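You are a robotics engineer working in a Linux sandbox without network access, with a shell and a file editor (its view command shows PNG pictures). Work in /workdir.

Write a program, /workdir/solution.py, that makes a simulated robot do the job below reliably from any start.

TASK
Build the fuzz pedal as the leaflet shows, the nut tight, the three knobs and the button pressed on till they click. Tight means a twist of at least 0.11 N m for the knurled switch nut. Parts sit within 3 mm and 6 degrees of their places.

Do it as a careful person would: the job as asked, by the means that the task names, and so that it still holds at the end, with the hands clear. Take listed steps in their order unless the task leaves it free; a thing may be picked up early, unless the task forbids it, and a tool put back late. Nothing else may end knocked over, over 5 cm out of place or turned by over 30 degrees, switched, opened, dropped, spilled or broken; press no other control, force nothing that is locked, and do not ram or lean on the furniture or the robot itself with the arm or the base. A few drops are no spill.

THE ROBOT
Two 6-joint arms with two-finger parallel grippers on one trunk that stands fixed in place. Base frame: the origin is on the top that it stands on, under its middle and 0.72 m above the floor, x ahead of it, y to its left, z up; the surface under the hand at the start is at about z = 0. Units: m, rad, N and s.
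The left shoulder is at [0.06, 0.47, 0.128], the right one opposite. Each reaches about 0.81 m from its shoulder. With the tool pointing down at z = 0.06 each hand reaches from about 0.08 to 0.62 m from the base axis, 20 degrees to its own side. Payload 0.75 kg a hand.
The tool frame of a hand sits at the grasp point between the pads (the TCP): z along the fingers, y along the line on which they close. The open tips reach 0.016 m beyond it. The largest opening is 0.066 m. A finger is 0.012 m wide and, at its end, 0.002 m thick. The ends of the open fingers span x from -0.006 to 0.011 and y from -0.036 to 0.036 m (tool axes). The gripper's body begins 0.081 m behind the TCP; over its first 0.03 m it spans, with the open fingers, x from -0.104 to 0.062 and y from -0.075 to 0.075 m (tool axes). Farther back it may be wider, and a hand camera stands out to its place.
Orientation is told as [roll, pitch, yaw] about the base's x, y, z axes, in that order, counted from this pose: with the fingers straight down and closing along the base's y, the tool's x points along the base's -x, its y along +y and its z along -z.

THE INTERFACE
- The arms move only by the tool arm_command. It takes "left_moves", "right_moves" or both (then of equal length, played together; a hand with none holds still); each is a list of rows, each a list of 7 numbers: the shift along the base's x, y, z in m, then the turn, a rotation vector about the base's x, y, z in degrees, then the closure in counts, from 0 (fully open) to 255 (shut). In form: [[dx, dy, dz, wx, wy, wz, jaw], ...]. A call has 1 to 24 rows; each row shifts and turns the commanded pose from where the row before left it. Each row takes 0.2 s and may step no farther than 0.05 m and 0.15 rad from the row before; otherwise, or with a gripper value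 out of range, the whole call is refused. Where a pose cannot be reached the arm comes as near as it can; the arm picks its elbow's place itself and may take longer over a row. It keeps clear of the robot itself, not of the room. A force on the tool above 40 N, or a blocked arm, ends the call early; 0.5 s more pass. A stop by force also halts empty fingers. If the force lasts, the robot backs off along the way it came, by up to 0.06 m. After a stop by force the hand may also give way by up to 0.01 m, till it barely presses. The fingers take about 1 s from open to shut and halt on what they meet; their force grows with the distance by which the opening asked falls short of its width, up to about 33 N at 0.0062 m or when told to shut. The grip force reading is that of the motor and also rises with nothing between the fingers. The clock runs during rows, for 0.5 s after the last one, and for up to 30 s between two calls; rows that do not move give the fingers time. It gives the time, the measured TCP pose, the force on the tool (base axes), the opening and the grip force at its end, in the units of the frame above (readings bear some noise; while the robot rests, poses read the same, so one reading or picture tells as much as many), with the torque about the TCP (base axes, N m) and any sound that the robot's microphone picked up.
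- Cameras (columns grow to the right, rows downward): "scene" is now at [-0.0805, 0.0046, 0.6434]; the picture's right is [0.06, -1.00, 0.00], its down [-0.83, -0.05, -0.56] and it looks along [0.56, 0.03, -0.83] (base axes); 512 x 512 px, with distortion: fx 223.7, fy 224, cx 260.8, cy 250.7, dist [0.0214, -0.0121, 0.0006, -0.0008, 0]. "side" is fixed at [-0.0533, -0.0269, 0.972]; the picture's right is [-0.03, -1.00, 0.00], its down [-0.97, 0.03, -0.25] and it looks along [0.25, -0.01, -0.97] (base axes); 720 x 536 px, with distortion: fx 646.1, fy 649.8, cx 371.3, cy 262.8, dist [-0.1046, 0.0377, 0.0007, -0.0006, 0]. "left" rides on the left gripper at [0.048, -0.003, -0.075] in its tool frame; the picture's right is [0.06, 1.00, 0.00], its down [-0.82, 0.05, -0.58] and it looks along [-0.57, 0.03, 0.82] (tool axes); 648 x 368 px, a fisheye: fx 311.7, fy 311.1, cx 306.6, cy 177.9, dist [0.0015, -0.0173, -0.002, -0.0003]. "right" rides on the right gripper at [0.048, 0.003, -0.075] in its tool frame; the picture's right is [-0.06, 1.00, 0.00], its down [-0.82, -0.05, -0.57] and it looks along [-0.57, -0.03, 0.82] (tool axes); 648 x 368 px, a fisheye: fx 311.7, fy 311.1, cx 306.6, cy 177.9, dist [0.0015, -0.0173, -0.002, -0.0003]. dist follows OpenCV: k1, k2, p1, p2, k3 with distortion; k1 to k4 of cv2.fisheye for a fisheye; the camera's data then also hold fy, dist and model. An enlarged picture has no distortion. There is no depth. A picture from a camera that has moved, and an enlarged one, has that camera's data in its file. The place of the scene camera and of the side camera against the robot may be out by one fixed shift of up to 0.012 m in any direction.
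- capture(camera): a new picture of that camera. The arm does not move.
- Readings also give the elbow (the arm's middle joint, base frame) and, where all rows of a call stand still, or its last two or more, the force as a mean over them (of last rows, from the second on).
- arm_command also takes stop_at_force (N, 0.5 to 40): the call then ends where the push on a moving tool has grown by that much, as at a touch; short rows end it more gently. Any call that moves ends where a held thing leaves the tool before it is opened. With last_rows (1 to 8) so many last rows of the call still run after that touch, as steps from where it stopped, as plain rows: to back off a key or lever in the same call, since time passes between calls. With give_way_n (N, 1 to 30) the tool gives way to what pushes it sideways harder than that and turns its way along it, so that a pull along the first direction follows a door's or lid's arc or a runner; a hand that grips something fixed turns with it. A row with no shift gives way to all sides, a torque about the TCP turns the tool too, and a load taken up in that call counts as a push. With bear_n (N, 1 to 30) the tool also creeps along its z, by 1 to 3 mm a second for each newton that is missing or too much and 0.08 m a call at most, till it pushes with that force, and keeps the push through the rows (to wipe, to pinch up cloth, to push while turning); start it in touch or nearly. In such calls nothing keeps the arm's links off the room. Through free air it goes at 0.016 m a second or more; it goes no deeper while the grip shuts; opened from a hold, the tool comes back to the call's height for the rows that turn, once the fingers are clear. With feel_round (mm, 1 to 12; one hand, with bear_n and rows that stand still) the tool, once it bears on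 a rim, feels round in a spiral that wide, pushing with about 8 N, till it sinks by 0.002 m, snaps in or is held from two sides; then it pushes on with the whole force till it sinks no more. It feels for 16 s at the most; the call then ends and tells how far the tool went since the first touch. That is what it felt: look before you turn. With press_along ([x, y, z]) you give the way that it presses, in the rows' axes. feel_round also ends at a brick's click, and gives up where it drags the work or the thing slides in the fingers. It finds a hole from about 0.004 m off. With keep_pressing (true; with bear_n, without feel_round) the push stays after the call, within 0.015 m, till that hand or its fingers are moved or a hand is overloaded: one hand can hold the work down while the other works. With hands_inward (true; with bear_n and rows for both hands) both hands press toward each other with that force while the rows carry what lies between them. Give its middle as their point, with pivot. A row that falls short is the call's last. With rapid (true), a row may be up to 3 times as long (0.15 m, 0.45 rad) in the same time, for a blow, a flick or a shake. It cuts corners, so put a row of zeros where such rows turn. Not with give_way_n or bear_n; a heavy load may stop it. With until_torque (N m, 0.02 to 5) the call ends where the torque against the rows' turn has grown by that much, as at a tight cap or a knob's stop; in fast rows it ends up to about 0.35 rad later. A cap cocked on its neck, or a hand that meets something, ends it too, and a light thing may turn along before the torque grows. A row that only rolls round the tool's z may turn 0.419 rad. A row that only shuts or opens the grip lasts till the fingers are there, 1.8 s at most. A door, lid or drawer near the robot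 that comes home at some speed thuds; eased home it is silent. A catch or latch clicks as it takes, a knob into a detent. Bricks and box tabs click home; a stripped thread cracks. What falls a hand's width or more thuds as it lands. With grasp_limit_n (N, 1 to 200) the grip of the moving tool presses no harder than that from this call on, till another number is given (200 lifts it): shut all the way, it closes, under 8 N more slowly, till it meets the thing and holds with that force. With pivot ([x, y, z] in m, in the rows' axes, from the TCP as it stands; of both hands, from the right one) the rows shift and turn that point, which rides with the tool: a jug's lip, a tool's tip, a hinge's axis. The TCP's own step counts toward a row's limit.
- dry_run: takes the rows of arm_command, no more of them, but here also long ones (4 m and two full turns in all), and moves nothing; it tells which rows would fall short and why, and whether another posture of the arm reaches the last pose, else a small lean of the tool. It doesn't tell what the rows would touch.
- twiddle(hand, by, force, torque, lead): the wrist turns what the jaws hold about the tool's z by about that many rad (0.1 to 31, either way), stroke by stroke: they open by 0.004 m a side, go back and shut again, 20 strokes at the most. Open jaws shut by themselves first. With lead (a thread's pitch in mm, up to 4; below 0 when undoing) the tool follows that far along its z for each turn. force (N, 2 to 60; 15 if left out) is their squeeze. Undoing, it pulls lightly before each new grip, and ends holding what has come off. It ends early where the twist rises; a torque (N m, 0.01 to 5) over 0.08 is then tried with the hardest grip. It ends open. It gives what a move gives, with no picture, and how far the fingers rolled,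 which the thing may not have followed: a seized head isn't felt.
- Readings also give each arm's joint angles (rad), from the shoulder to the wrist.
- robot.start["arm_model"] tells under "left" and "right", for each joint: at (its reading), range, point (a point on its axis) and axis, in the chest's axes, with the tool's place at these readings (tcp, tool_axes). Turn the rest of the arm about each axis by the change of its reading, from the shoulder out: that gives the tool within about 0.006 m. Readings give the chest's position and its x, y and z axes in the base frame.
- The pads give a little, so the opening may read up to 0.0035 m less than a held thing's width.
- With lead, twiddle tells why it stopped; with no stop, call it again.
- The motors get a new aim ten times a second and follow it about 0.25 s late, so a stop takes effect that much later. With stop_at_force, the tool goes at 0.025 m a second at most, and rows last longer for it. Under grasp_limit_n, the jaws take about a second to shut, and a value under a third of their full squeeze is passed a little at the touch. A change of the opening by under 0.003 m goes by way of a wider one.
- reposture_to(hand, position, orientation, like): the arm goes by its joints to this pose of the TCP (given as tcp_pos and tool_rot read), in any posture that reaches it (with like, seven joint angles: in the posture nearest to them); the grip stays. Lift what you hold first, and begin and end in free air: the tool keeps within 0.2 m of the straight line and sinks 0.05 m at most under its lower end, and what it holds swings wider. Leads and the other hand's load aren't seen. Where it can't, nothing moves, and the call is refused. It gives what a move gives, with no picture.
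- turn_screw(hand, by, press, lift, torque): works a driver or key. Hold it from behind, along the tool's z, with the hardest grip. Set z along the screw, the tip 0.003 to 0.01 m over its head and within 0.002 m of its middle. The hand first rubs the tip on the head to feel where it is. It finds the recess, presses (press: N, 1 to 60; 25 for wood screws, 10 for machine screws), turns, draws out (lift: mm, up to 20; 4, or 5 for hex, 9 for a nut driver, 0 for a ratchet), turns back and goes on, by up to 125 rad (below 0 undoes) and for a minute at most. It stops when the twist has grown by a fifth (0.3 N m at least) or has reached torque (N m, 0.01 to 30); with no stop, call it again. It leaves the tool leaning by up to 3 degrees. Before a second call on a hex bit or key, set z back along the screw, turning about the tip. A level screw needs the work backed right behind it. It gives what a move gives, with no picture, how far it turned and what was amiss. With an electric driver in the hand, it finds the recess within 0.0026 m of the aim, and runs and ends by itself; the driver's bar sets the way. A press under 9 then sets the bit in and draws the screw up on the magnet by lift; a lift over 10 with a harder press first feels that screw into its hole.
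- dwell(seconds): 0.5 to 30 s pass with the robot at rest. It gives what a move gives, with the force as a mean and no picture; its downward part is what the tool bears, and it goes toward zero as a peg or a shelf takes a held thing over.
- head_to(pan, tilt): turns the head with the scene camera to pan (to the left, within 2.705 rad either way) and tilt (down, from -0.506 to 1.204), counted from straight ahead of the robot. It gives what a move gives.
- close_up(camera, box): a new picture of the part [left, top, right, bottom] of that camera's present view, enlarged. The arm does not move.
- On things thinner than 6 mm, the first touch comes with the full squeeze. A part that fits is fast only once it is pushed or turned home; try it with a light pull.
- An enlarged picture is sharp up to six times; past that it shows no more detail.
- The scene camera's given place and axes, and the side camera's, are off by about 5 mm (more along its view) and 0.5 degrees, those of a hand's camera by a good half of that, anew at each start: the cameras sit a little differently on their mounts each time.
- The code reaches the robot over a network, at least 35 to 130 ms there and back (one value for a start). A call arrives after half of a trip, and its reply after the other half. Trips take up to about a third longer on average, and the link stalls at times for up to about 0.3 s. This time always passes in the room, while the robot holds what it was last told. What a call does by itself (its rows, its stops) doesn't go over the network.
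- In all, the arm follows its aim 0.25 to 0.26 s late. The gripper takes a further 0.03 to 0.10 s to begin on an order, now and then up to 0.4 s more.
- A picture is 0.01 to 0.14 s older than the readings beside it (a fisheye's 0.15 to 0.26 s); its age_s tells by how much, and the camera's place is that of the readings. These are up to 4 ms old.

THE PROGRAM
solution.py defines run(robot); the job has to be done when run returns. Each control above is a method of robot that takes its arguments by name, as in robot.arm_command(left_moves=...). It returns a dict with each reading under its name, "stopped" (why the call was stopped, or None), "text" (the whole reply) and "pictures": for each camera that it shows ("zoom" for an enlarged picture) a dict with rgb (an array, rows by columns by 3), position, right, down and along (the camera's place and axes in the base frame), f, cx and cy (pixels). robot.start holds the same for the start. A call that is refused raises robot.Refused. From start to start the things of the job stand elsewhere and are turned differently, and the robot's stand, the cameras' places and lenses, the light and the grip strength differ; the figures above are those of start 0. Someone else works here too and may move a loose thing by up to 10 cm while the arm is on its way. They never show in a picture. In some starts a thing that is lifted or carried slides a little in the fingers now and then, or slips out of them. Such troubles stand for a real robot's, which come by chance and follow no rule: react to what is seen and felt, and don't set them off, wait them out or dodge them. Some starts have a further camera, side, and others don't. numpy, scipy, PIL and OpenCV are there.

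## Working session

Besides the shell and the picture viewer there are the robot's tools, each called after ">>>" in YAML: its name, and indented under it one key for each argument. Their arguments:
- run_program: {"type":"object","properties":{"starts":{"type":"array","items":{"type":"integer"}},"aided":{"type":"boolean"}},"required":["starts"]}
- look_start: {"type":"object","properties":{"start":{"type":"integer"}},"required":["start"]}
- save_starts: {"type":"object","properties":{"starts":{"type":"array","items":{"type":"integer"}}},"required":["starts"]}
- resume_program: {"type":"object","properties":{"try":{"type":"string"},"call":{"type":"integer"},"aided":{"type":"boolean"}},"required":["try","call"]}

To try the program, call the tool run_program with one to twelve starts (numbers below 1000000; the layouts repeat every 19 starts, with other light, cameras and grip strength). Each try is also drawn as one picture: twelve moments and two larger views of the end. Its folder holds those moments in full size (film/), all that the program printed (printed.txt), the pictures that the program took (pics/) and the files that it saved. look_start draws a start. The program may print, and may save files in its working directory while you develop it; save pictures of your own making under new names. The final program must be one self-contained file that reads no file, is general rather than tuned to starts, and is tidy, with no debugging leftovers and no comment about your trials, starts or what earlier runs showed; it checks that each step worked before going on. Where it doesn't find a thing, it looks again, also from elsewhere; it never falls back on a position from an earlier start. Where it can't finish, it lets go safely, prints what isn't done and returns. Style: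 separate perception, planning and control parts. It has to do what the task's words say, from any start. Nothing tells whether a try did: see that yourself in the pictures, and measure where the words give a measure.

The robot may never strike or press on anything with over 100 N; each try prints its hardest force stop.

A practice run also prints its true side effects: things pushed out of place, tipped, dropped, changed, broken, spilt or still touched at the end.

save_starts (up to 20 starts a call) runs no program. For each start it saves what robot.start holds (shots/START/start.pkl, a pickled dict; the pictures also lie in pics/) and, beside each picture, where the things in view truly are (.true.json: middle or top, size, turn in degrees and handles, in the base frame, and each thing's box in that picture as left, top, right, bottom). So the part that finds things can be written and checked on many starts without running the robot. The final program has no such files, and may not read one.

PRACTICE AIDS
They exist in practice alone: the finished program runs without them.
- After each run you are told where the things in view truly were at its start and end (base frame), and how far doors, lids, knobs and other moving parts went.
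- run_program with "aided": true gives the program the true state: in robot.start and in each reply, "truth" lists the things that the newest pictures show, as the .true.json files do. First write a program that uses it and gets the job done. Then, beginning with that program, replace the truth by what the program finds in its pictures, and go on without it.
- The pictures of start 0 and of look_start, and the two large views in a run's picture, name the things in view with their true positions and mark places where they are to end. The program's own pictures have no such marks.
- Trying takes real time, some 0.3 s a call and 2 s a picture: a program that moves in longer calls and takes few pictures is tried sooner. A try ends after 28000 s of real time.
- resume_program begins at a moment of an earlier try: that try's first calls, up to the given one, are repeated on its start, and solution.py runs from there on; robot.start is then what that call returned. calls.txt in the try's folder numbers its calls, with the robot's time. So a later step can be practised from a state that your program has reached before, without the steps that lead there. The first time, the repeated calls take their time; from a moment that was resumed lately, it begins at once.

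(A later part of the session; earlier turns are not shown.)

```bash
cd /workdir; cat src/35_belief.py src/40_survey.py
```

```text
# ======================================================================================
# Perception: one joint estimate of where hands, cameras and things truly are
# ======================================================================================

class Belief:
    """A Kalman filter over a tree of frames whose root, None, is the robot's base frame.

    A hand hangs on its arm's read joint angles plus two unknown errors for each joint: a lasting
    bias, and a play that changes whenever the joint turns.
    """

    BIAS = np.array([15, 20, 20, 40, 40, 40]) * 1e-3
    PLAY = np.array([1.2, 1.5, 2.0, 4.0, 4.0, 4.0]) * 1e-3

    def __init__(self):
        self.parent, self.local, self.block = {}, {}, {}
        self.shapes, self.chains, self.angles = {}, {}, {}
        self.covariance = np.zeros((0, 0))

    def add_arm(self, hand, chain, angles):
        self.chains[hand], self.angles[hand] = chain, angles
        self.place(hand + " bias", None, np.zeros(6), np.diag(self.BIAS ** 2))
        self.place(hand + " play", None, np.zeros(6), np.diag(self.PLAY ** 2))
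        self.place(hand, None, pose(), spread(0.5 * MM, 0.15 * DEG))

    def place(self, name, parent, local, covariance):
        """Set a frame anew, forgetting what was known of it."""
        if name not in self.block:
            self.block[name] = slice(len(self.covariance), len(self.covariance) + 6)
            self.covariance = block_diag(self.covariance, covariance)
        block = self.block[name]
        self.covariance[block, :] = self.covariance[:, block] = 0
        self.covariance[block, block] = covariance
        self.parent[name], self.local[name] = parent, local

    def loosen(self, name, covariance):
        self.covariance[self.block[name], self.block[name]] += covariance

    def attach(self, name, parent):
        """Let a frame ride on another one from now on."""
        local, slopes = self._between(parent, name)
        change = np.eye(len(self.covariance))
        change[self.block[name]] = slopes
        self.covariance = change @ self.covariance @ change.T
        self.parent[name], self.local[name] = parent, local

    def restate(self, name, change):
        """Replace a frame by one that is fixed to it, as when a part turns out to lie the other way round."""
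        block, slopes = self.block[name], carried_over(change)
        self.local[name] = self.local[name] @ change
        self.covariance[block, :] = slopes @ self.covariance[block, :]
        self.covariance[:, block] = self.covariance[:, block] @ slopes.T

    def riders(self, name):
        """The things that ride on a frame."""
        return [other for other in self.shapes if self.parent[other] == name]

    def goes_with_hand(self, name):
        return name is not None and (name in HANDS or self.goes_with_hand(self.parent[name]))

    def arm_moved(self, hand, angles):
        kept = np.exp(-np.abs(angles - self.angles[hand]) / 0.04 - 0.02)
        block = self.block[hand + " play"]
        self.covariance[block, :] *= kept[:, None]
        self.covariance[:, block] *= kept
        self.covariance[block, block] += np.diag((1 - kept ** 2) * self.PLAY ** 2)
        self.local[hand + " play"] *= kept
        self.angles[hand] = angles

    def true_chain(self, hand):
        """The arm's kinematics from read joint angles to where the fingers truly are."""
        chain = copy.copy(self.chains[hand])
        chain.zero = chain.zero - self.local[hand + " bias"] - self.local[hand + " play"]
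        chain.tool = chain.tool @ self.local[hand]
        return chain

    def _frame(self, name):
        slopes = np.zeros((6, len(self.covariance)))
        if name is None:
            return pose(), slopes
        if name in self.chains:
            frame, by_joint = self.true_chain(name).jacobian(self.angles[name])
            slopes[:, self.block[name + " bias"]] = slopes[:, self.block[name + " play"]] = by_joint
        else:
            above, slopes = self._frame(self.parent[name])
            frame, slopes = above @ self.local[name], carried_over(self.local[name]) @ slopes
        slopes[:, self.block[name]] += np.eye(6)
        return frame, slopes

    def _between(self, outer, name):
        (first, first_slopes), (second, second_slopes) = self._frame(outer), self._frame(name)
        between = inverse(first) @ second
        return between, second_slopes - carried_over(between) @ first_slopes

    def pose(self, name, outer=None):
        return self._between(outer, name)[0]

    def doubt(self, name, outer=None):
        slopes = self._between(outer, name)[1]
        return slopes @ self.covariance @ slopes.T

    def observe(self, name, outer, measured, information):
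        """Take in a measurement of one frame's pose in another; it may leave directions open."""
        start, change = dict(self.local), np.zeros(len(self.covariance))
        for _ in range(3):
            between, slopes = self._between(outer, name)
            reach = self.covariance @ slopes.T
            gain = reach @ np.linalg.solve(np.eye(6) + information @ slopes @ reach, information)
            change = gain @ (offset(between, measured) + slopes @ change)
            for key, block in self.block.items():
                self.local[key] = start[key] + change[block] if start[key].ndim == 1 else nudged(start[key], change[block])
        self.covariance -= gain @ reach.T
        self.covariance = (self.covariance + self.covariance.T) / 2


# ======================================================================================
# Perception: the table as the scene camera sees it
# ======================================================================================

# Redness, blueness and brightness against the green mat (logarithms), and how much each may differ.
COLOURS = {
    "mat": ((0, 0, -0.2), (0.06, 0.06, 0.6)),
    "tray": ((0.05, 0.19, 0), (0.04, 0.045, 0.3)),
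    "base": ((0.15, 0.1, 0.15), (0.06, 0.045, 0.7)),
    "battery": ((0.22, -0.8, 0.35), (0.14, 0.4, 0.4)),
    "board": ((-0.37, -0.26, -0.7), (0.19, 0.17, 0.9)),
    "shell": ((0.68, -0.7, 0), (0.17, 0.25, 0.5)),
    "washer": ((0.11, 0.11, 0.5), (0.07, 0.06, 0.35)),
    "nut": ((0.14, 0.075, 0), (0.1, 0.045, 0.6)),
    "red": ((1.15, 0, -0.8), (0.3, 0.15, 0.6)),
    "cream": ((0.15, -0.04, 0.4), (0.08, 0.06, 0.3)),
    "blue": ((-0.22, 0.55, -0.3), (0.15, 0.15, 0.4)),
    "button": ((0.56, 0.8, -0.9), (0.15, 0.15, 0.8)),
}
LARGE = ("shell", "base", "board", "battery")
SMALL = ("button", "red", "blue", "washer", "cream", "nut")
PALE = ("base", "washer", "cream")
FEET = ("left foot", "right foot", "post's foot")


def tones(light):
    return np.stack([light[..., 0] - light[..., 1], light[..., 2] - light[..., 1], light[..., 1]], -1)


class TableMap:
    """Pictures laid flat on the table, in colours relative to the mat; rows run along x, columns along y."""

    CELL, LOW, SIZE, HEIGHT = 1.0 * MM, np.array([-0.07, -0.5]), (640, 1040), 8 * MM

    def __init__(self, views, camera):
        self.views, self.camera = views, camera
        cells = self.place(np.indices(self.SIZE).reshape(2, -1).T)
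        in_camera = apply(inverse(camera), cells)
        light, inset = np.zeros((*self.SIZE, 3), np.float32), np.zeros(self.SIZE)
        for view in views:
            pixels = view.project(in_camera).reshape(*self.SIZE, 2).astype(np.float32)
            depth = np.minimum(pixels, view.size - 1 - pixels).min(2)
            colours = cv2.remap(np.log(view.rgb.astype(np.float32) + 10), pixels, None, cv2.INTER_LINEAR)
            light[depth > inset], inset = colours[depth > inset], np.maximum(inset, depth)
        self.known = inset > 0
        light = cv2.GaussianBlur(light, (0, 0), 0.8)
        self.colour = self.against_mat(light)
        self.white = np.median((self.colour - tones(light))[self.known], 0)
        self.glaring = light.max(2) > np.log(190)

    def place(self, cells):
        cells = np.atleast_2d(cells)
        return np.c_[self.LOW + cells * self.CELL, np.full(len(cells), self.HEIGHT)]

    def cells(self, points):
        """Where points above the table show in the map."""
        eye = self.camera[:3, 3]
        flat = eye[:2] + (points[:, :2] - eye[:2]) * (eye[2] - self.HEIGHT) / (eye[2] - points[:, 2:])
        return (flat - self.LOW) / self.CELL

    def against_mat(self, light):
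        """Redness, blueness and brightness (as logarithms) less those of the mat nearby."""
        colour = tones(light)
        coarse, known = colour[::4, ::4], self.known[::4, ::4]
        greenness = -coarse[..., :2].sum(2)
        usual = np.median(coarse[known & (greenness > np.percentile(greenness[known], 50))], 0)
        mat = np.broadcast_to(usual, coarse.shape)
        for tolerance, reach in (((0.07, 0.07, 0.6), 20), ((0.045, 0.045, 0.35), 12)):
            weight = cv2.erode((known & np.all(np.abs(coarse - mat) < tolerance, 2)).astype(np.float32), np.ones((3, 3)))
            mat = ((cv2.GaussianBlur(coarse * weight[..., None], (0, 0), reach) + 1e-3 * mat)
                   / (cv2.GaussianBlur(weight, (0, 0), reach)[..., None] + 1e-3))
        return colour - cv2.resize(mat.astype(np.float32), self.SIZE[::-1])

    def likeness(self, name, leeway=1):
        """How well each cell suits a thing's colour; a pale thing that glares may be bleached to white."""
        usual, tolerance = np.float32(COLOURS[name])
        error = (self.colour - usual) / tolerance
        if name in PALE:
            bleach = (self.white - usual) / tolerance * np.float32([1, 1, 0])
            error -= (self.glaring * np.clip(error @ bleach / (bleach @ bleach + 1e-6), 0, 1))[..., None] * bleach
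        like = self.known * np.exp(-0.25 * ((error / leeway) ** 2).sum(2) ** 2)
        return like if leeway == 1 else like * (1 - self.likeness("mat")) * (1 - self.likeness("tray"))

    def covered(self, shape, frame, rim=2):
        """The cells in which a thing shows, with a rim of so many cells."""
        mask = np.zeros(self.SIZE, np.uint8)
        for corners in shape.pieces:
            cells = self.cells(np.minimum(apply(frame, corners), (1, 1, 0.3)))
            cv2.fillConvexPoly(mask, cv2.convexHull(np.int32(cells[:, ::-1])), 1)
        return cv2.dilate(mask, np.ones((2 * rim + 1,) * 2)) > 0

    def spots(self, name, free, leeway):
        """The likeliest places of a part, by colour and size, in the free cells: (likeness, point)."""
        like = self.likeness(name, leeway) * free
        size = np.ptp(PARTS[name].shape.corners(), axis=0)[:2].min() / self.CELL
        if name in LARGE:
            response = cv2.GaussianBlur(like, (0, 0), 0.3 * size)
        else:
            radius = np.hypot(*np.mgrid[-22:23, -22:23]) / (size / 2)
            body = (radius < 1) & (radius > 0.6 * (name in RINGS))
            rest = ~body & (np.abs(radius - 1.2) > 0.2) & (radius < 1.8)
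            response = cv2.filter2D(like, -1, np.float32(body / body.sum() - rest / rest.sum()))
        peaks = np.argwhere((response == cv2.dilate(response, np.ones((25, 25)))) & (response > 0.08) & free)
        strengths = response[tuple(peaks.T)]
        return [(strengths[k], self.place(peaks[k])[0]) for k in np.argsort(-strengths)[:4]]

    def trays(self):
        """The middle, turn and size (mm) of each grey tray."""
        grey = cv2.morphologyEx(np.uint8(self.likeness("tray") > 0.4), cv2.MORPH_OPEN, np.ones((7, 7)))
        for outline in cv2.findContours(grey, cv2.RETR_EXTERNAL, cv2.CHAIN_APPROX_SIMPLE)[0]:
            if cv2.contourArea(outline) > 5000:
                middle, size, turn = cv2.minAreaRect(outline[:, 0, ::-1].copy())
                yield self.place(np.array(middle))[0], turn * DEG, np.array(size) + 8

    def back_edge(self):
        """How far ahead the mat is free: up to the leaflets, or else as far as the map goes."""
        share = (self.likeness("mat") > 0.3)[:, 480:900].mean(1)
        covered = np.flatnonzero((share < 0.12) & (np.arange(len(share)) > 380))
        return self.place(np.array([covered[0] if len(covered) else len(share), 520]))[0]

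    def view_of(self, point):
        """The picture that has the point farthest from its border."""
        seen = apply(inverse(self.camera), [point])
        return max(self.views, key=lambda view: np.minimum(view.project(seen), view.size - view.project(seen)).min())

    def raised(self, point, height):
        """The place at this height that shows where a point of the map's plane does."""
        eye = self.camera[:3, 3]
        return eye + (point - eye) * (eye[2] - height) / (eye[2] - point[2])


class Survey:
    """Finds things on the table, mainly with the scene camera, and enters them in the belief."""

    NAME = "scene camera"

    def __init__(self, robot, belief):
        self.robot, self.belief = robot, belief
        robot.head_to(pan=0.0, tilt=1.1)
        self.whole = View(robot.capture(camera="scene")["pictures"]["scene"])
        belief.place(self.NAME, None, self.whole.frame, spread(8 * MM, 0.5 * DEG))
        self.back = np.inf
        self.mistaken = []      # (name, place) of finds that a closer look did not bear out
        self.rough = set()      # the parts that no hand's camera has seen yet

    def picture(self, points):
        """An enlarged picture that takes in these points."""
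        pixels = self.whole.project(apply(inverse(self.whole.frame), points))
        box = np.clip([pixels.min(0), pixels.max(0)], 0, self.whole.size - 1)
        return View(self.robot.close_up(camera="scene", box=[int(edge) for edge in box.ravel()])["pictures"]["zoom"])

    def table_map(self):
        views = [self.picture([(x, y + side, 0) for x in xs for side in (-0.17, 0.17)])
                 for xs in ((-0.06, 0.3), (0.22, 0.6)) for y in (-0.33, -0.1, 0.13, 0.36)]
        return TableMap(views, self.belief.pose(self.NAME))

    def enter(self, name, shape, frame, covariance, camera, height_doubt):
        """Enter a thing as seen from a camera, whose errors it shares; its distance follows from its height."""
        seen = inverse(self.belief.pose(camera)) @ frame
        sight = np.r_[unit(seen[:3, :3].T @ seen[:3, 3]), 0, 0, 0]
        self.belief.shapes[name] = shape
        self.belief.place(name, camera, seen, covariance + 0.1 ** 2 * np.outer(sight, sight))
        self.belief.attach(name, None)
        upward = np.r_[frame[2, :3], 0, 0, 0]
        self.belief.observe(name, None, frame, np.outer(upward, upward) / height_doubt ** 2)

    def furnish(self, table):
        """Enter what stays where it is: the trays, the leaflets and the microphone."""
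        close = spread(1 * MM, 0.01 * DEG)
        for k, (middle, turn, size) in enumerate(table.trays()):
            self.enter(f"tray {k}", tray_shape(*size), pose(middle * (1, 1, 0), rot(turn * EZ)), close, self.NAME, 1 * MM)
        edge = table.raised(table.back_edge(), 0.0)
        self.enter("leaflets", leaflet_shape(), pose(edge), close, self.NAME, 1 * MM)
        self.back = edge[0]
        self.enter("microphone", pillar((38, 212, 350), (35, 350, 480)), pose(self.microphone()), close, self.NAME, 1 * MM)

    def microphone(self):
        """The spot under the microphone that hangs in front of the leaflets."""
        view = self.picture([(self.back + x, y, z) for x in (-0.1, 0) for y in (-0.35, 0.35) for z in (0.15, 0.4)])
        camera, shape = self.belief.pose(self.NAME), microphone_shape()
        tried = [slide(view, shape, inverse(camera) @ pose((self.back - 0.03, y, 0)), 0.035 * view.f / 0.6, 0)
                 for y in np.arange(-0.32, 0.33, 0.04)]
        return apply(camera @ max(tried, key=lambda entry: entry[0])[1], shape.middle()) * (1, 1, 0)

    def floor_under(self, table, point, name):
        """The height of what a part lies on if it shows at this point of the map: mat, tray or shell."""
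        heights = np.arange(40, 0, -1) * MM
        sight = np.array([table.raised(point, height) for height in heights])
        inside = [shape.distance(apply(inverse(self.belief.pose(other)), sight)) < 0.5 * MM
                  for other, shape in self.belief.shapes.items()
                  if other.startswith("tray") or (other == "shell" and name in SMALL)]
        return max([0.0, *heights[np.any(inside, 0)]]) if inside else 0.0

    def free_cells(self, table, name, taken):
        """Where the map can show this part rather than one of the things named."""
        free = np.ones(table.SIZE, bool)
        for other in (*FEET, "leaflets", *taken):
            if other != name and other in self.belief.shapes:
                rim = 16 if other in FEET and name in SMALL else 2
                free &= ~table.covered(self.belief.shapes[other], self.belief.pose(other), rim)
        return free

    def mistakes_at(self, name, point):
        return sum(other == name and np.hypot(*(place - point)[:2]) < 0.025 for other, place in self.mistaken)

    def fit_at(self, table, name, point):
        """The best fit of a part's edges at a spot of the map, however it is turned there."""
        shape, view, back = plain_shape(name), table.view_of(point), inverse(table.camera)
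        floor = self.floor_under(table, point, name) * (0.5 if name in LARGE else 2 if name == "washer" else 1)
        shows_at = {"base": 5 * MM, "board": 5 * MM}.get(name, 1.5 * shape.middle()[2])
        frame = pose(table.raised(point, floor + shows_at) * (1, 1, 0) + floor * EZ)
        tilt = {"base": 0.5, "shell": 4}.get(name, 7)
        covariance = spread(3 * MM, np.array([tilt, tilt, 3]) * DEG)
        if name in LARGE:
            candidates = [back @ turned for turned in spun(frame, range(0, 360, 8))]
            fit = best_of(view, shape, candidates, 0.3 * np.ptp(shape.corners(), axis=0).max(), covariance)
        else:
            fit = locate(view, shape, [back @ frame], covariance, keep=1)
        found = table.camera @ fit.seen if name in LARGE or fit.score > 0.5 else frame
        return fit.score, pose(table.raised(found[:3, 3], floor), found[:3, :3])

    def find(self, table, name, taken, leeway=1):
        """The pose at which the map shows a part, or None."""
        spots = table.spots(name, self.free_cells(table, name, taken), leeway)
        strongest = max((strength for strength, point in spots if not self.mistakes_at(name, point)), default=0)
        best = (0.6, None)
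        for strength, point in spots:
            if strength > 0.5 * strongest or name in SMALL:
                score, frame = self.fit_at(table, name, point)
                raised = name == "washer" and frame[2, 3] > 0       # a flat washer is laid out where fingers can take it
                merit = score + strength * (1 + raised) if name in SMALL else 1.5 * score + 0.3 * strength
                best = max(best, (merit - 0.55 * self.mistakes_at(name, frame[:3, 3]), frame), key=lambda entry: entry[0])
        return best[1]

    def update(self, table, camera=NAME):
        """Enter the loose parts and the pedal wherever they are not yet known to be."""
        belief = self.belief
        pedal = belief.riders("base")
        placed = [name for name in belief.shapes if belief.parent[name] in ("base", *HANDS)]
        for name in (*LARGE, *SMALL):
            shows = "shell" if name == "base" and "shell" in pedal else name
            if name in placed:
                continue
            taken = [other for other in (LARGE if name in LARGE else PARTS)
                     if not (name == "base" and other in ("base", *pedal)) and belief.parent.get(other) not in HANDS]
            frame = self.find(table, shows, taken)
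            if frame is None and name not in belief.shapes:
                frame = self.find(table, shows, [other for other in taken if other not in LARGE])
            if frame is None and name not in belief.shapes:
                frame = self.find(table, shows, taken, leeway=2.5)
            if frame is not None:
                if name == "base":
                    frame = levelled(frame if shows == name else frame @ inverse(belief.local[shows]))
                if name not in belief.shapes or np.hypot(*(belief.pose(name) - frame)[:2, 3]) > 0.015:
                    tilt = 1 if name == "base" else 8
                    self.enter(name, plain_shape(name), frame, spread(3.5 * MM, np.array([tilt, tilt, 4]) * DEG), camera, 4 * MM)
                    self.rough.add(name)
```

```bash
cd /workdir; cat src/50_kinematics.py src/55_room.py src/60_grasps.py
```

```text
# ======================================================================================
# Planning: kinematics
# ======================================================================================

DOWN = np.diag([-1.0, 1.0, -1.0])


def read_pose(readings, hand):
    turn = Rotation.from_euler("xyz", readings[hand + "_tool_rot"]).as_matrix()
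    return pose(readings[hand + "_tcp_pos"], turn @ DOWN)


class Chain:
    """The six joints of one arm, from the model that the robot gives of itself."""

    def __init__(self, start, hand):
        model = start["arm_model"][hand]
        self.used = [k for k, axis in enumerate(model["axis"]) if np.any(axis)]
        chest = pose(start["chest position"], np.array(start["chest axes"]).T)
        self.zero = np.array(model["at"])[self.used]
        self.low, self.high = np.array(model["range"])[self.used].T
        self.points = apply(chest, np.array(model["point"])[self.used])
        self.axes = unit(np.array(model["axis"])[self.used]) @ chest[:3, :3].T
        left, _, right = np.linalg.svd(np.array(model["tool_axes"]).T)
        self.tool = chest @ pose(model["tcp"], left @ right)

    def links(self, angles):
        """The tool's pose, and a point on each joint's axis with that axis."""
        turn, shift = np.eye(3), np.zeros(3)
        points, axes = np.zeros((6, 3)), np.zeros((6, 3))
        for k, change in enumerate(angles - self.zero):
            points[k], axes[k] = turn @ self.points[k] + shift, turn @ self.axes[k]
            turn = turn @ rot(self.axes[k] * change)
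            shift = points[k] - turn @ self.points[k]
        return pose(shift, turn) @ self.tool, points, axes

    def forward(self, angles):
        return self.links(angles)[0]

    def jacobian(self, angles):
        """The tool's pose, and its step (in its own axes) for a turn of each joint."""
        tool, points, axes = self.links(angles)
        return tool, np.c_[np.cross(axes, tool[:3, 3] - points) @ tool[:3, :3], axes @ tool[:3, :3]].T

    def solve(self, target, near):
        """Joint angles that reach the pose, found from a posture nearby; None if there are none."""
        angles = np.array(near, float)
        for _ in range(20):
            tool, slopes = self.jacobian(angles)
            error = offset(tool, target)
            if np.abs(error).max() < 2e-5:
                return angles
            step = np.linalg.solve(slopes.T @ slopes + 1e-7 * np.eye(6), slopes.T @ error)
            angles += step * min(1.0, 0.5 / np.abs(step).max())
        return None

    def posture(self, target, near=None):
        """Joint angles for the pose with the elbow up and bent and every joint well in range, or None."""
        wrist = target[:3, 3] - 0.2 * target[:3, 2] - self.points[1]
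        if np.linalg.norm(wrist) > 0.59:
            return None
        fresh = near is None
        if fresh:
            near = np.array([self.axes[0, 2] * np.arctan2(wrist[1], wrist[0]), 0.2, 1.6, 0.0, 1.3, 0.0])
            tool, slopes = self.jacobian(near)
            near[5] = np.sign(slopes[5, 5]) * yaw_of(inverse(tool) @ target)
        angles = self.solve(target, near)
        if angles is None:
            return None
        if fresh:
            angles[5] = wrap(angles[5])
        return angles if self.is_easy(angles, 0.12) else None

    def is_easy(self, angles, spare=0.0):
        """Whether the joints are off their stops and elbow and wrist are bent, with this much to spare."""
        return np.all((angles > self.low + 0.03 + spare) & (angles < self.high - 0.03 - spare)) and min(angles[2] - 0.43, angles[4] - 0.13) > spare

    def line(self, start, end, spacing=0.02):
        """Postures that take the tool straight from one to the other, the last joint turning evenly."""
        first, last = (self.forward(np.r_[angles[:5], 0]) for angles in (start, end))
        count = 1 + int(max(np.linalg.norm(last[:3, 3] - first[:3, 3]) / spacing, np.abs(end - start).max() / 0.25))
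        postures, near = [], np.r_[start[:5], 0]
        for share in np.arange(1, count + 1) / count:
            near = self.solve(blend(first, last, share), near)
            if near is None or np.any((near < self.low) | (near > self.high)):
                return None
            postures.append(near + (0, 0, 0, 0, 0, start[5] + share * (end[5] - start[5])))
        return postures


# ======================================================================================
# Planning: clearance and routes
# ======================================================================================

HAND_BALLS = np.array([(48, 0, -75, 17), (-72, 0, -118, 38), (0, 0, -135, 42), (0, 0, -170, 42), (0, 0, -205, 45)]
                      + [(0, y, -98, 32) for y in (-52, -26, 0, 26, 52)]) * MM


@functools.lru_cache(maxsize=64)
def hand_balls(opening):
    """Balls (x, y, z, radius) in the tool frame that stand for the hand at an opening in millimetres."""
    fingers = [(2.4 + x * (5 + 0.35 * up), side * (opening / 2 + out), 16 - up, 0)
               for up in (0, 3, 6, 10, 14, 19, 25, 32, 40, 50, 60, 72) for side in (-1, 1)
               for x in (-1, -0.5, 0, 0.5, 1) for out in (0.1 * up, min(1.5 + 0.35 * up, 22))]
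    return np.vstack([np.array(fingers) * MM, HAND_BALLS])


def load_balls(shape, in_tool):
    """Points on the box round a carried part, in the tool frame."""
    low, high = shape.bounds()
    grid = [np.linspace(a, b, 2 + int((b - a) / 0.015)) for a, b in zip(low, high)]
    points = apply(in_tool, list(itertools.product(*grid)))
    return np.c_[points, np.zeros(len(points))]


class Room:
    """The things that stand about, as they are now believed to stand."""

    def __init__(self, belief, without=()):
        self.things = []
        for name, shape in belief.shapes.items():
            if name not in without and not belief.goes_with_hand(name):
                frame, (low, high) = belief.pose(name), shape.bounds()
                self.things.append((shape, inverse(frame), apply(frame, shape.middle()), np.linalg.norm(high - low) / 2))

    def gap(self, frame, balls, most=0.03):
        """The least distance between the things and these balls, given in a frame."""
        points, gap = apply(frame, balls[:, :3]), most
        for shape, back, middle, radius in self.things:
            near = np.linalg.norm(points - middle, axis=1) - balls[:, 3] < radius + gap
            if near.any():
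                gap = min(gap, (shape.distance(apply(back, points[near])) - balls[near, 3]).min())
        return gap

    def arm_gap(self, chain, angles, balls):
        """The clearance of hand and forearm; the fingertips may come down to the table."""
        tool, points, _ = chain.links(angles)
        forearm = np.c_[np.linspace(points[4], points[2], 8), np.full(8, 0.045)]
        over_table = apply(tool, balls[:, :3])[:, 2] - balls[:, 3]
        over_table[balls[:, 2] > 0] += 4 * MM
        return min(self.gap(tool, balls), self.gap(pose(), forearm), over_table.min())


def ready_pose(hand, x=0.22, y=0.24, z=0.13, turn=45):
    """The tool pointing down on the hand's own side, with the camera facing the middle of the table."""
    side = 1 if hand == "left" else -1
    return pose((x, side * y, z), rot(-side * turn * DEG * EZ) @ DOWN)


LEVERS = np.array([0.4, 0.45, 0.3, 0.2, 0.2, 0.1])      # roughly how far the hand moves for a turn of each joint


def joint_line(start, end):
    count = 1 + int(np.linalg.norm((end - start) * LEVERS) / 0.015)
    return list(np.linspace(start, end, count + 1)[1:])


def plain_ways(chain, start, end):
    """Lists of postures that take the tool from one to the other: straight, then over ever higher arches."""
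    ends = [chain.forward(angles) for angles in (start, end)]
    top = max(frame[2, 3] for frame in ends)
    for rise in (None, 0.0, 0.025, 0.05, 0.09):
        stops = [start, end]
        if rise is not None:
            stops[1:1] = [chain.solve(shifted(frame, (top + rise - frame[2, 3]) * EZ), angles)
                          for frame, angles in zip(ends, (start, end))]
        if all(stop is not None for stop in stops):
            legs = [chain.line(a, b) for a, b in zip(stops, stops[1:])]
            if all(leg is not None for leg in legs):
                yield sum(legs, [])


def winding_way(is_clear, chain, start, end):
    """Postures from one to the other, found by growing a random tree from each till the two meet; or None."""
    random, trees = np.random.default_rng(0), ([[start]], [[end]])

    def grow(tree, target):
        path = tree[np.argmin(np.linalg.norm((np.array([path[-1] for path in tree]) - target) * LEVERS, axis=1))]
        for angles in joint_line(path[-1], target):
            if not is_clear(angles):
                return path, False
            path = path + [angles]
            tree.append(path)
        return path, True

    def somewhere(tree):
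        """A posture near one in the tree or, every other time, one over the open middle of the table."""
        near = tree[random.integers(len(tree))][-1]
        place = random.uniform((0.14, -0.12, 0.06), (0.28, 0.12, 0.18)) + (0, chain.forward(near)[1, 3], 0)
        middle = chain.posture(pose(place, DOWN)) if random.random() < 0.5 else None
        if middle is None:
            return near + random.normal(0, 0.045 / LEVERS)
        return np.r_[middle[:5], random.choice([start[5], end[5], near[5]])]

    for side in (0, 1) * 250:
        path = grow(trees[side], somewhere(trees[side]))[0]
        other, met = grow(trees[1 - side], path[-1])
        if met:
            return straightened(is_clear, other + path[::-1] if side else path + other[::-1])
    return None


def straightened(is_clear, path):
    """The postures after the first of a path, with every corner cut that can be."""
    postures, here = [], 0
    while here < len(path) - 1:
        there = next((k for k in range(len(path) - 1, here + 1, -2) if all(map(is_clear, joint_line(path[here], path[k])))), here + 1)
        postures, here = postures + joint_line(path[here], path[there]), there
    return postures


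def route(room, chain, start, end, balls):
    """The plainest way between two postures that keeps well clear, else one that touches nothing, else None.

    Near its ends a way need be no clearer than they are.
    """
    ends = np.array([chain.forward(angles) for angles in (start, end)])
    end_gaps = np.array([room.arm_gap(chain, angles, balls) for angles in (start, end)])
    if end_gaps[1] < -3 * MM:
        return None

    def is_clear(angles, wanted):
        tool = chain.forward(angles)
        if not chain.is_easy(angles) or tool[2, 2] > max(ends[:, 2, 2].max() + 0.05, -0.75):
            return False
        eased = end_gaps + 0.4 * np.maximum(np.linalg.norm(tool[:3, 3] - ends[:, :3, 3], axis=1) - 0.03, 0)
        return room.arm_gap(chain, angles, balls) > min(eased.min() - 1 * MM, wanted)

    for wanted in (15 * MM, 7 * MM, 1 * MM):
        check = functools.partial(is_clear, wanted=wanted)
        postures = next((way for way in plain_ways(chain, start, end) if all(map(check, way))), None)
        if postures is None and wanted < 10 * MM:
            postures = winding_way(check, chain, start, end)
        if postures is not None:
            return postures
    return None


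# ======================================================================================
# Planning: grasps and places
# ======================================================================================

LEANS = (0, 10, -10, 20, -20, 30, -30, 45, -45, 135, -135)


@dataclass
class Goal:
    frame: np.ndarray       # a pose in which to set a part down
    cost: float = 0.0
    is_seat: bool = False


@dataclass
class Grasp:
    hand: str
    tool: np.ndarray        # the tool's pose in the part's frame
    width: float            # of the part between the pads (mm)
    opening: float          # of the fingers on the way in (mm)
    cost: float


def backed(tool, distance):
    return tool @ pose((0, 0, -distance))


def gripping_pose(grip, turn, lean):
    return pose(np.array(grip.centre) * MM, rot(turn * DEG * EZ) @ DOWN @ rot(lean * DEG * EY)) @ pose(-PADS)


def lean_cost(tool):
    return (np.arccos(np.clip(-tool[2, 2], -1, 1)) / (20 * DEG)) ** 2


def stance_cost(room, chain, tool, opening, lift):
    """How awkward it is to stand at this tool pose and to leave it by `lift`; inf where it cannot be."""
    raised = chain.posture(shifted(tool, lift))
    angles = None if raised is None else chain.posture(tool, raised)
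    if angles is None:
        return np.inf
    gap = min(room.arm_gap(chain, posture, hand_balls(opening)) for posture in (angles, (angles + raised) / 2, raised))
    if gap < -1.5 * MM:
        return np.inf
    return (lean_cost(tool) + (max(1.5 - angles[2], 0) / 0.25) ** 2 + (max(6 * MM - gap, 0) / (2.5 * MM)) ** 2
            + 12 * (gap < 1 * MM) + 0.05 * angles[5] ** 2 + 10 * max(abs(angles[5]) - 2.5, 0))


def choose_stance(belief, tools, opening, handicaps, without=()):
    """The cost, hand and tool pose of the handiest stance among these; `handicaps` gives a cost for each hand."""
    room = Room(belief, without)
    options = [(handicap + stance_cost(room, belief.true_chain(hand), tool, opening, 0.03 * EZ), hand, tool)
               for hand, handicap in handicaps.items() for tool in tools]
    return min(options, key=lambda entry: entry[0])


def lookouts(point):
    """Tool poses from which the hand's camera has a point in the middle of its picture."""
    return [backed(pose(point, rot(turn * DEG * EZ) @ DOWN @ rot(lean * DEG * EY)), 0.085)
            for turn in range(0, 360, 45) for lean in (0, 25, -25)]


def choose_goal(room, chain, in_part, width, goals, known, limit=np.inf):
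    """The cost of the handiest goal for a part that is held so, and that goal; `known` keeps the stances tried."""
    best = (limit, None)
    for goal in goals:
        tool = goal.frame @ in_part
        if goal.cost + lean_cost(tool) < best[0] and lean_cost(tool) < (3 if goal.is_seat else 8):
            key = (id(chain), width, *np.round(tool[:3].ravel(), 4) + 0.0)
            if key not in known:
                known[key] = stance_cost(room, chain, tool, min(width + 5, FULL_OPENING), 0.06 * EZ)
            best = min(best, (goal.cost + known[key], goal), key=lambda entry: entry[0])
    return best


def choose_grasp(belief, name, goals, handicaps, failed):
    """The handiest grasp that both takes the part from where it lies and sets it at one of the goals, or None.

    `handicaps` gives a cost for each hand; `failed` lists the grasps of this part that went wrong.
    """
    lying, room, known = belief.pose(name), Room(belief, [name]), {}
    chains = {hand: belief.true_chain(hand) for hand in handicaps}
    best = Grasp(None, None, 0, 0, 50)
    for lean, hand, grip in itertools.product(LEANS, handicaps, PARTS[name].grips):
        for turn in grip.turns:
            in_part = gripping_pose(grip, turn, lean)
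            tool = lying @ in_part
            least = min(goal.cost + lean_cost(goal.frame @ in_part) for goal in goals)
            extra = handicaps[hand] + grip.cost + sum(3 for other in failed if other.hand == hand and np.abs(other.tool - in_part).max() < 0.4)
            for spare, cost in ((14, extra), (8, extra + 1), (5, extra + 4)):
                if cost + lean_cost(tool) + least < best.cost and lean_cost(tool) < 8:
                    opening = min(grip.width + spare, FULL_OPENING)
                    cost += stance_cost(room, chains[hand], tool, opening, -0.05 * tool[:3, 2])
                    setting, goal = choose_goal(room, chains[hand], in_part, grip.width, goals, known, best.cost - cost)
                    if goal is not None:
                        best = Grasp(hand, in_part, grip.width, opening, cost + setting)
    return best if best.hand else None


def place_cost(belief, room, name, frame):
    """How poor a place this is for a part (far from a shoulder, near the post, hemmed in), and its clearance."""
    spots = apply(frame, np.array([(*SWITCH, 0), (*SHAFTS["red"], 0), (*SHAFTS["cream"], 0)] if name == "base" else [(0, 0, 0)]) * MM)
    near, far = sorted(np.hypot(*(spots - chain.points[0])[:, :2].T).max() for chain in belief.chains.values())
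    if name == "base":      # what only the far hand reaches can be passed across by way of the mat
        far = min(far, 0.585)
    from_post = np.hypot(*spots[:, :2].T) - (0.18, 0.15, 0.15)[:len(spots)]
    headroom = room.gap(pose(), np.array([(*spot[:2], 0.2, radius) for spot, radius in zip(spots, (0.11, 0.08, 0.08))]))
    gap = room.gap(frame, load_balls(PARTS[name].shape, pose()))
    shortfalls = (near - 0.52) / 0.02, (far - 0.52) / 0.02, -from_post.min() / 0.012, (0.01 - headroom) / 0.01, (0.028 - gap) / 0.009
    return (np.maximum(shortfalls, 0) ** 2).sum(), gap


def free_places(belief, name, count):
    """The best places on the open mat where the hands can get at a part, as goals."""
    room, goals = Room(belief, [name, *belief.riders(name)]), []
    turns = range(0, 360, 30) if name == "base" else (0, 45, 90, 135) if name in LARGE else (0,)
    for x, y in itertools.product(np.arange(0.125, 0.37, 0.015), np.arange(-0.18, 0.181, 0.015)):
        if room.gap(pose((x, y, 0)), np.zeros((1, 4))) > 0.015:
            for frame in spun(pose((x, y, 0)), turns):
                cost, gap = place_cost(belief, room, name, frame)
                goals.append(Goal(frame, cost + 5 * np.hypot(x - 0.2, y) + 100 * (gap < 7 * MM)))
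    return sorted(goals, key=lambda goal: goal.cost)[:count]
```

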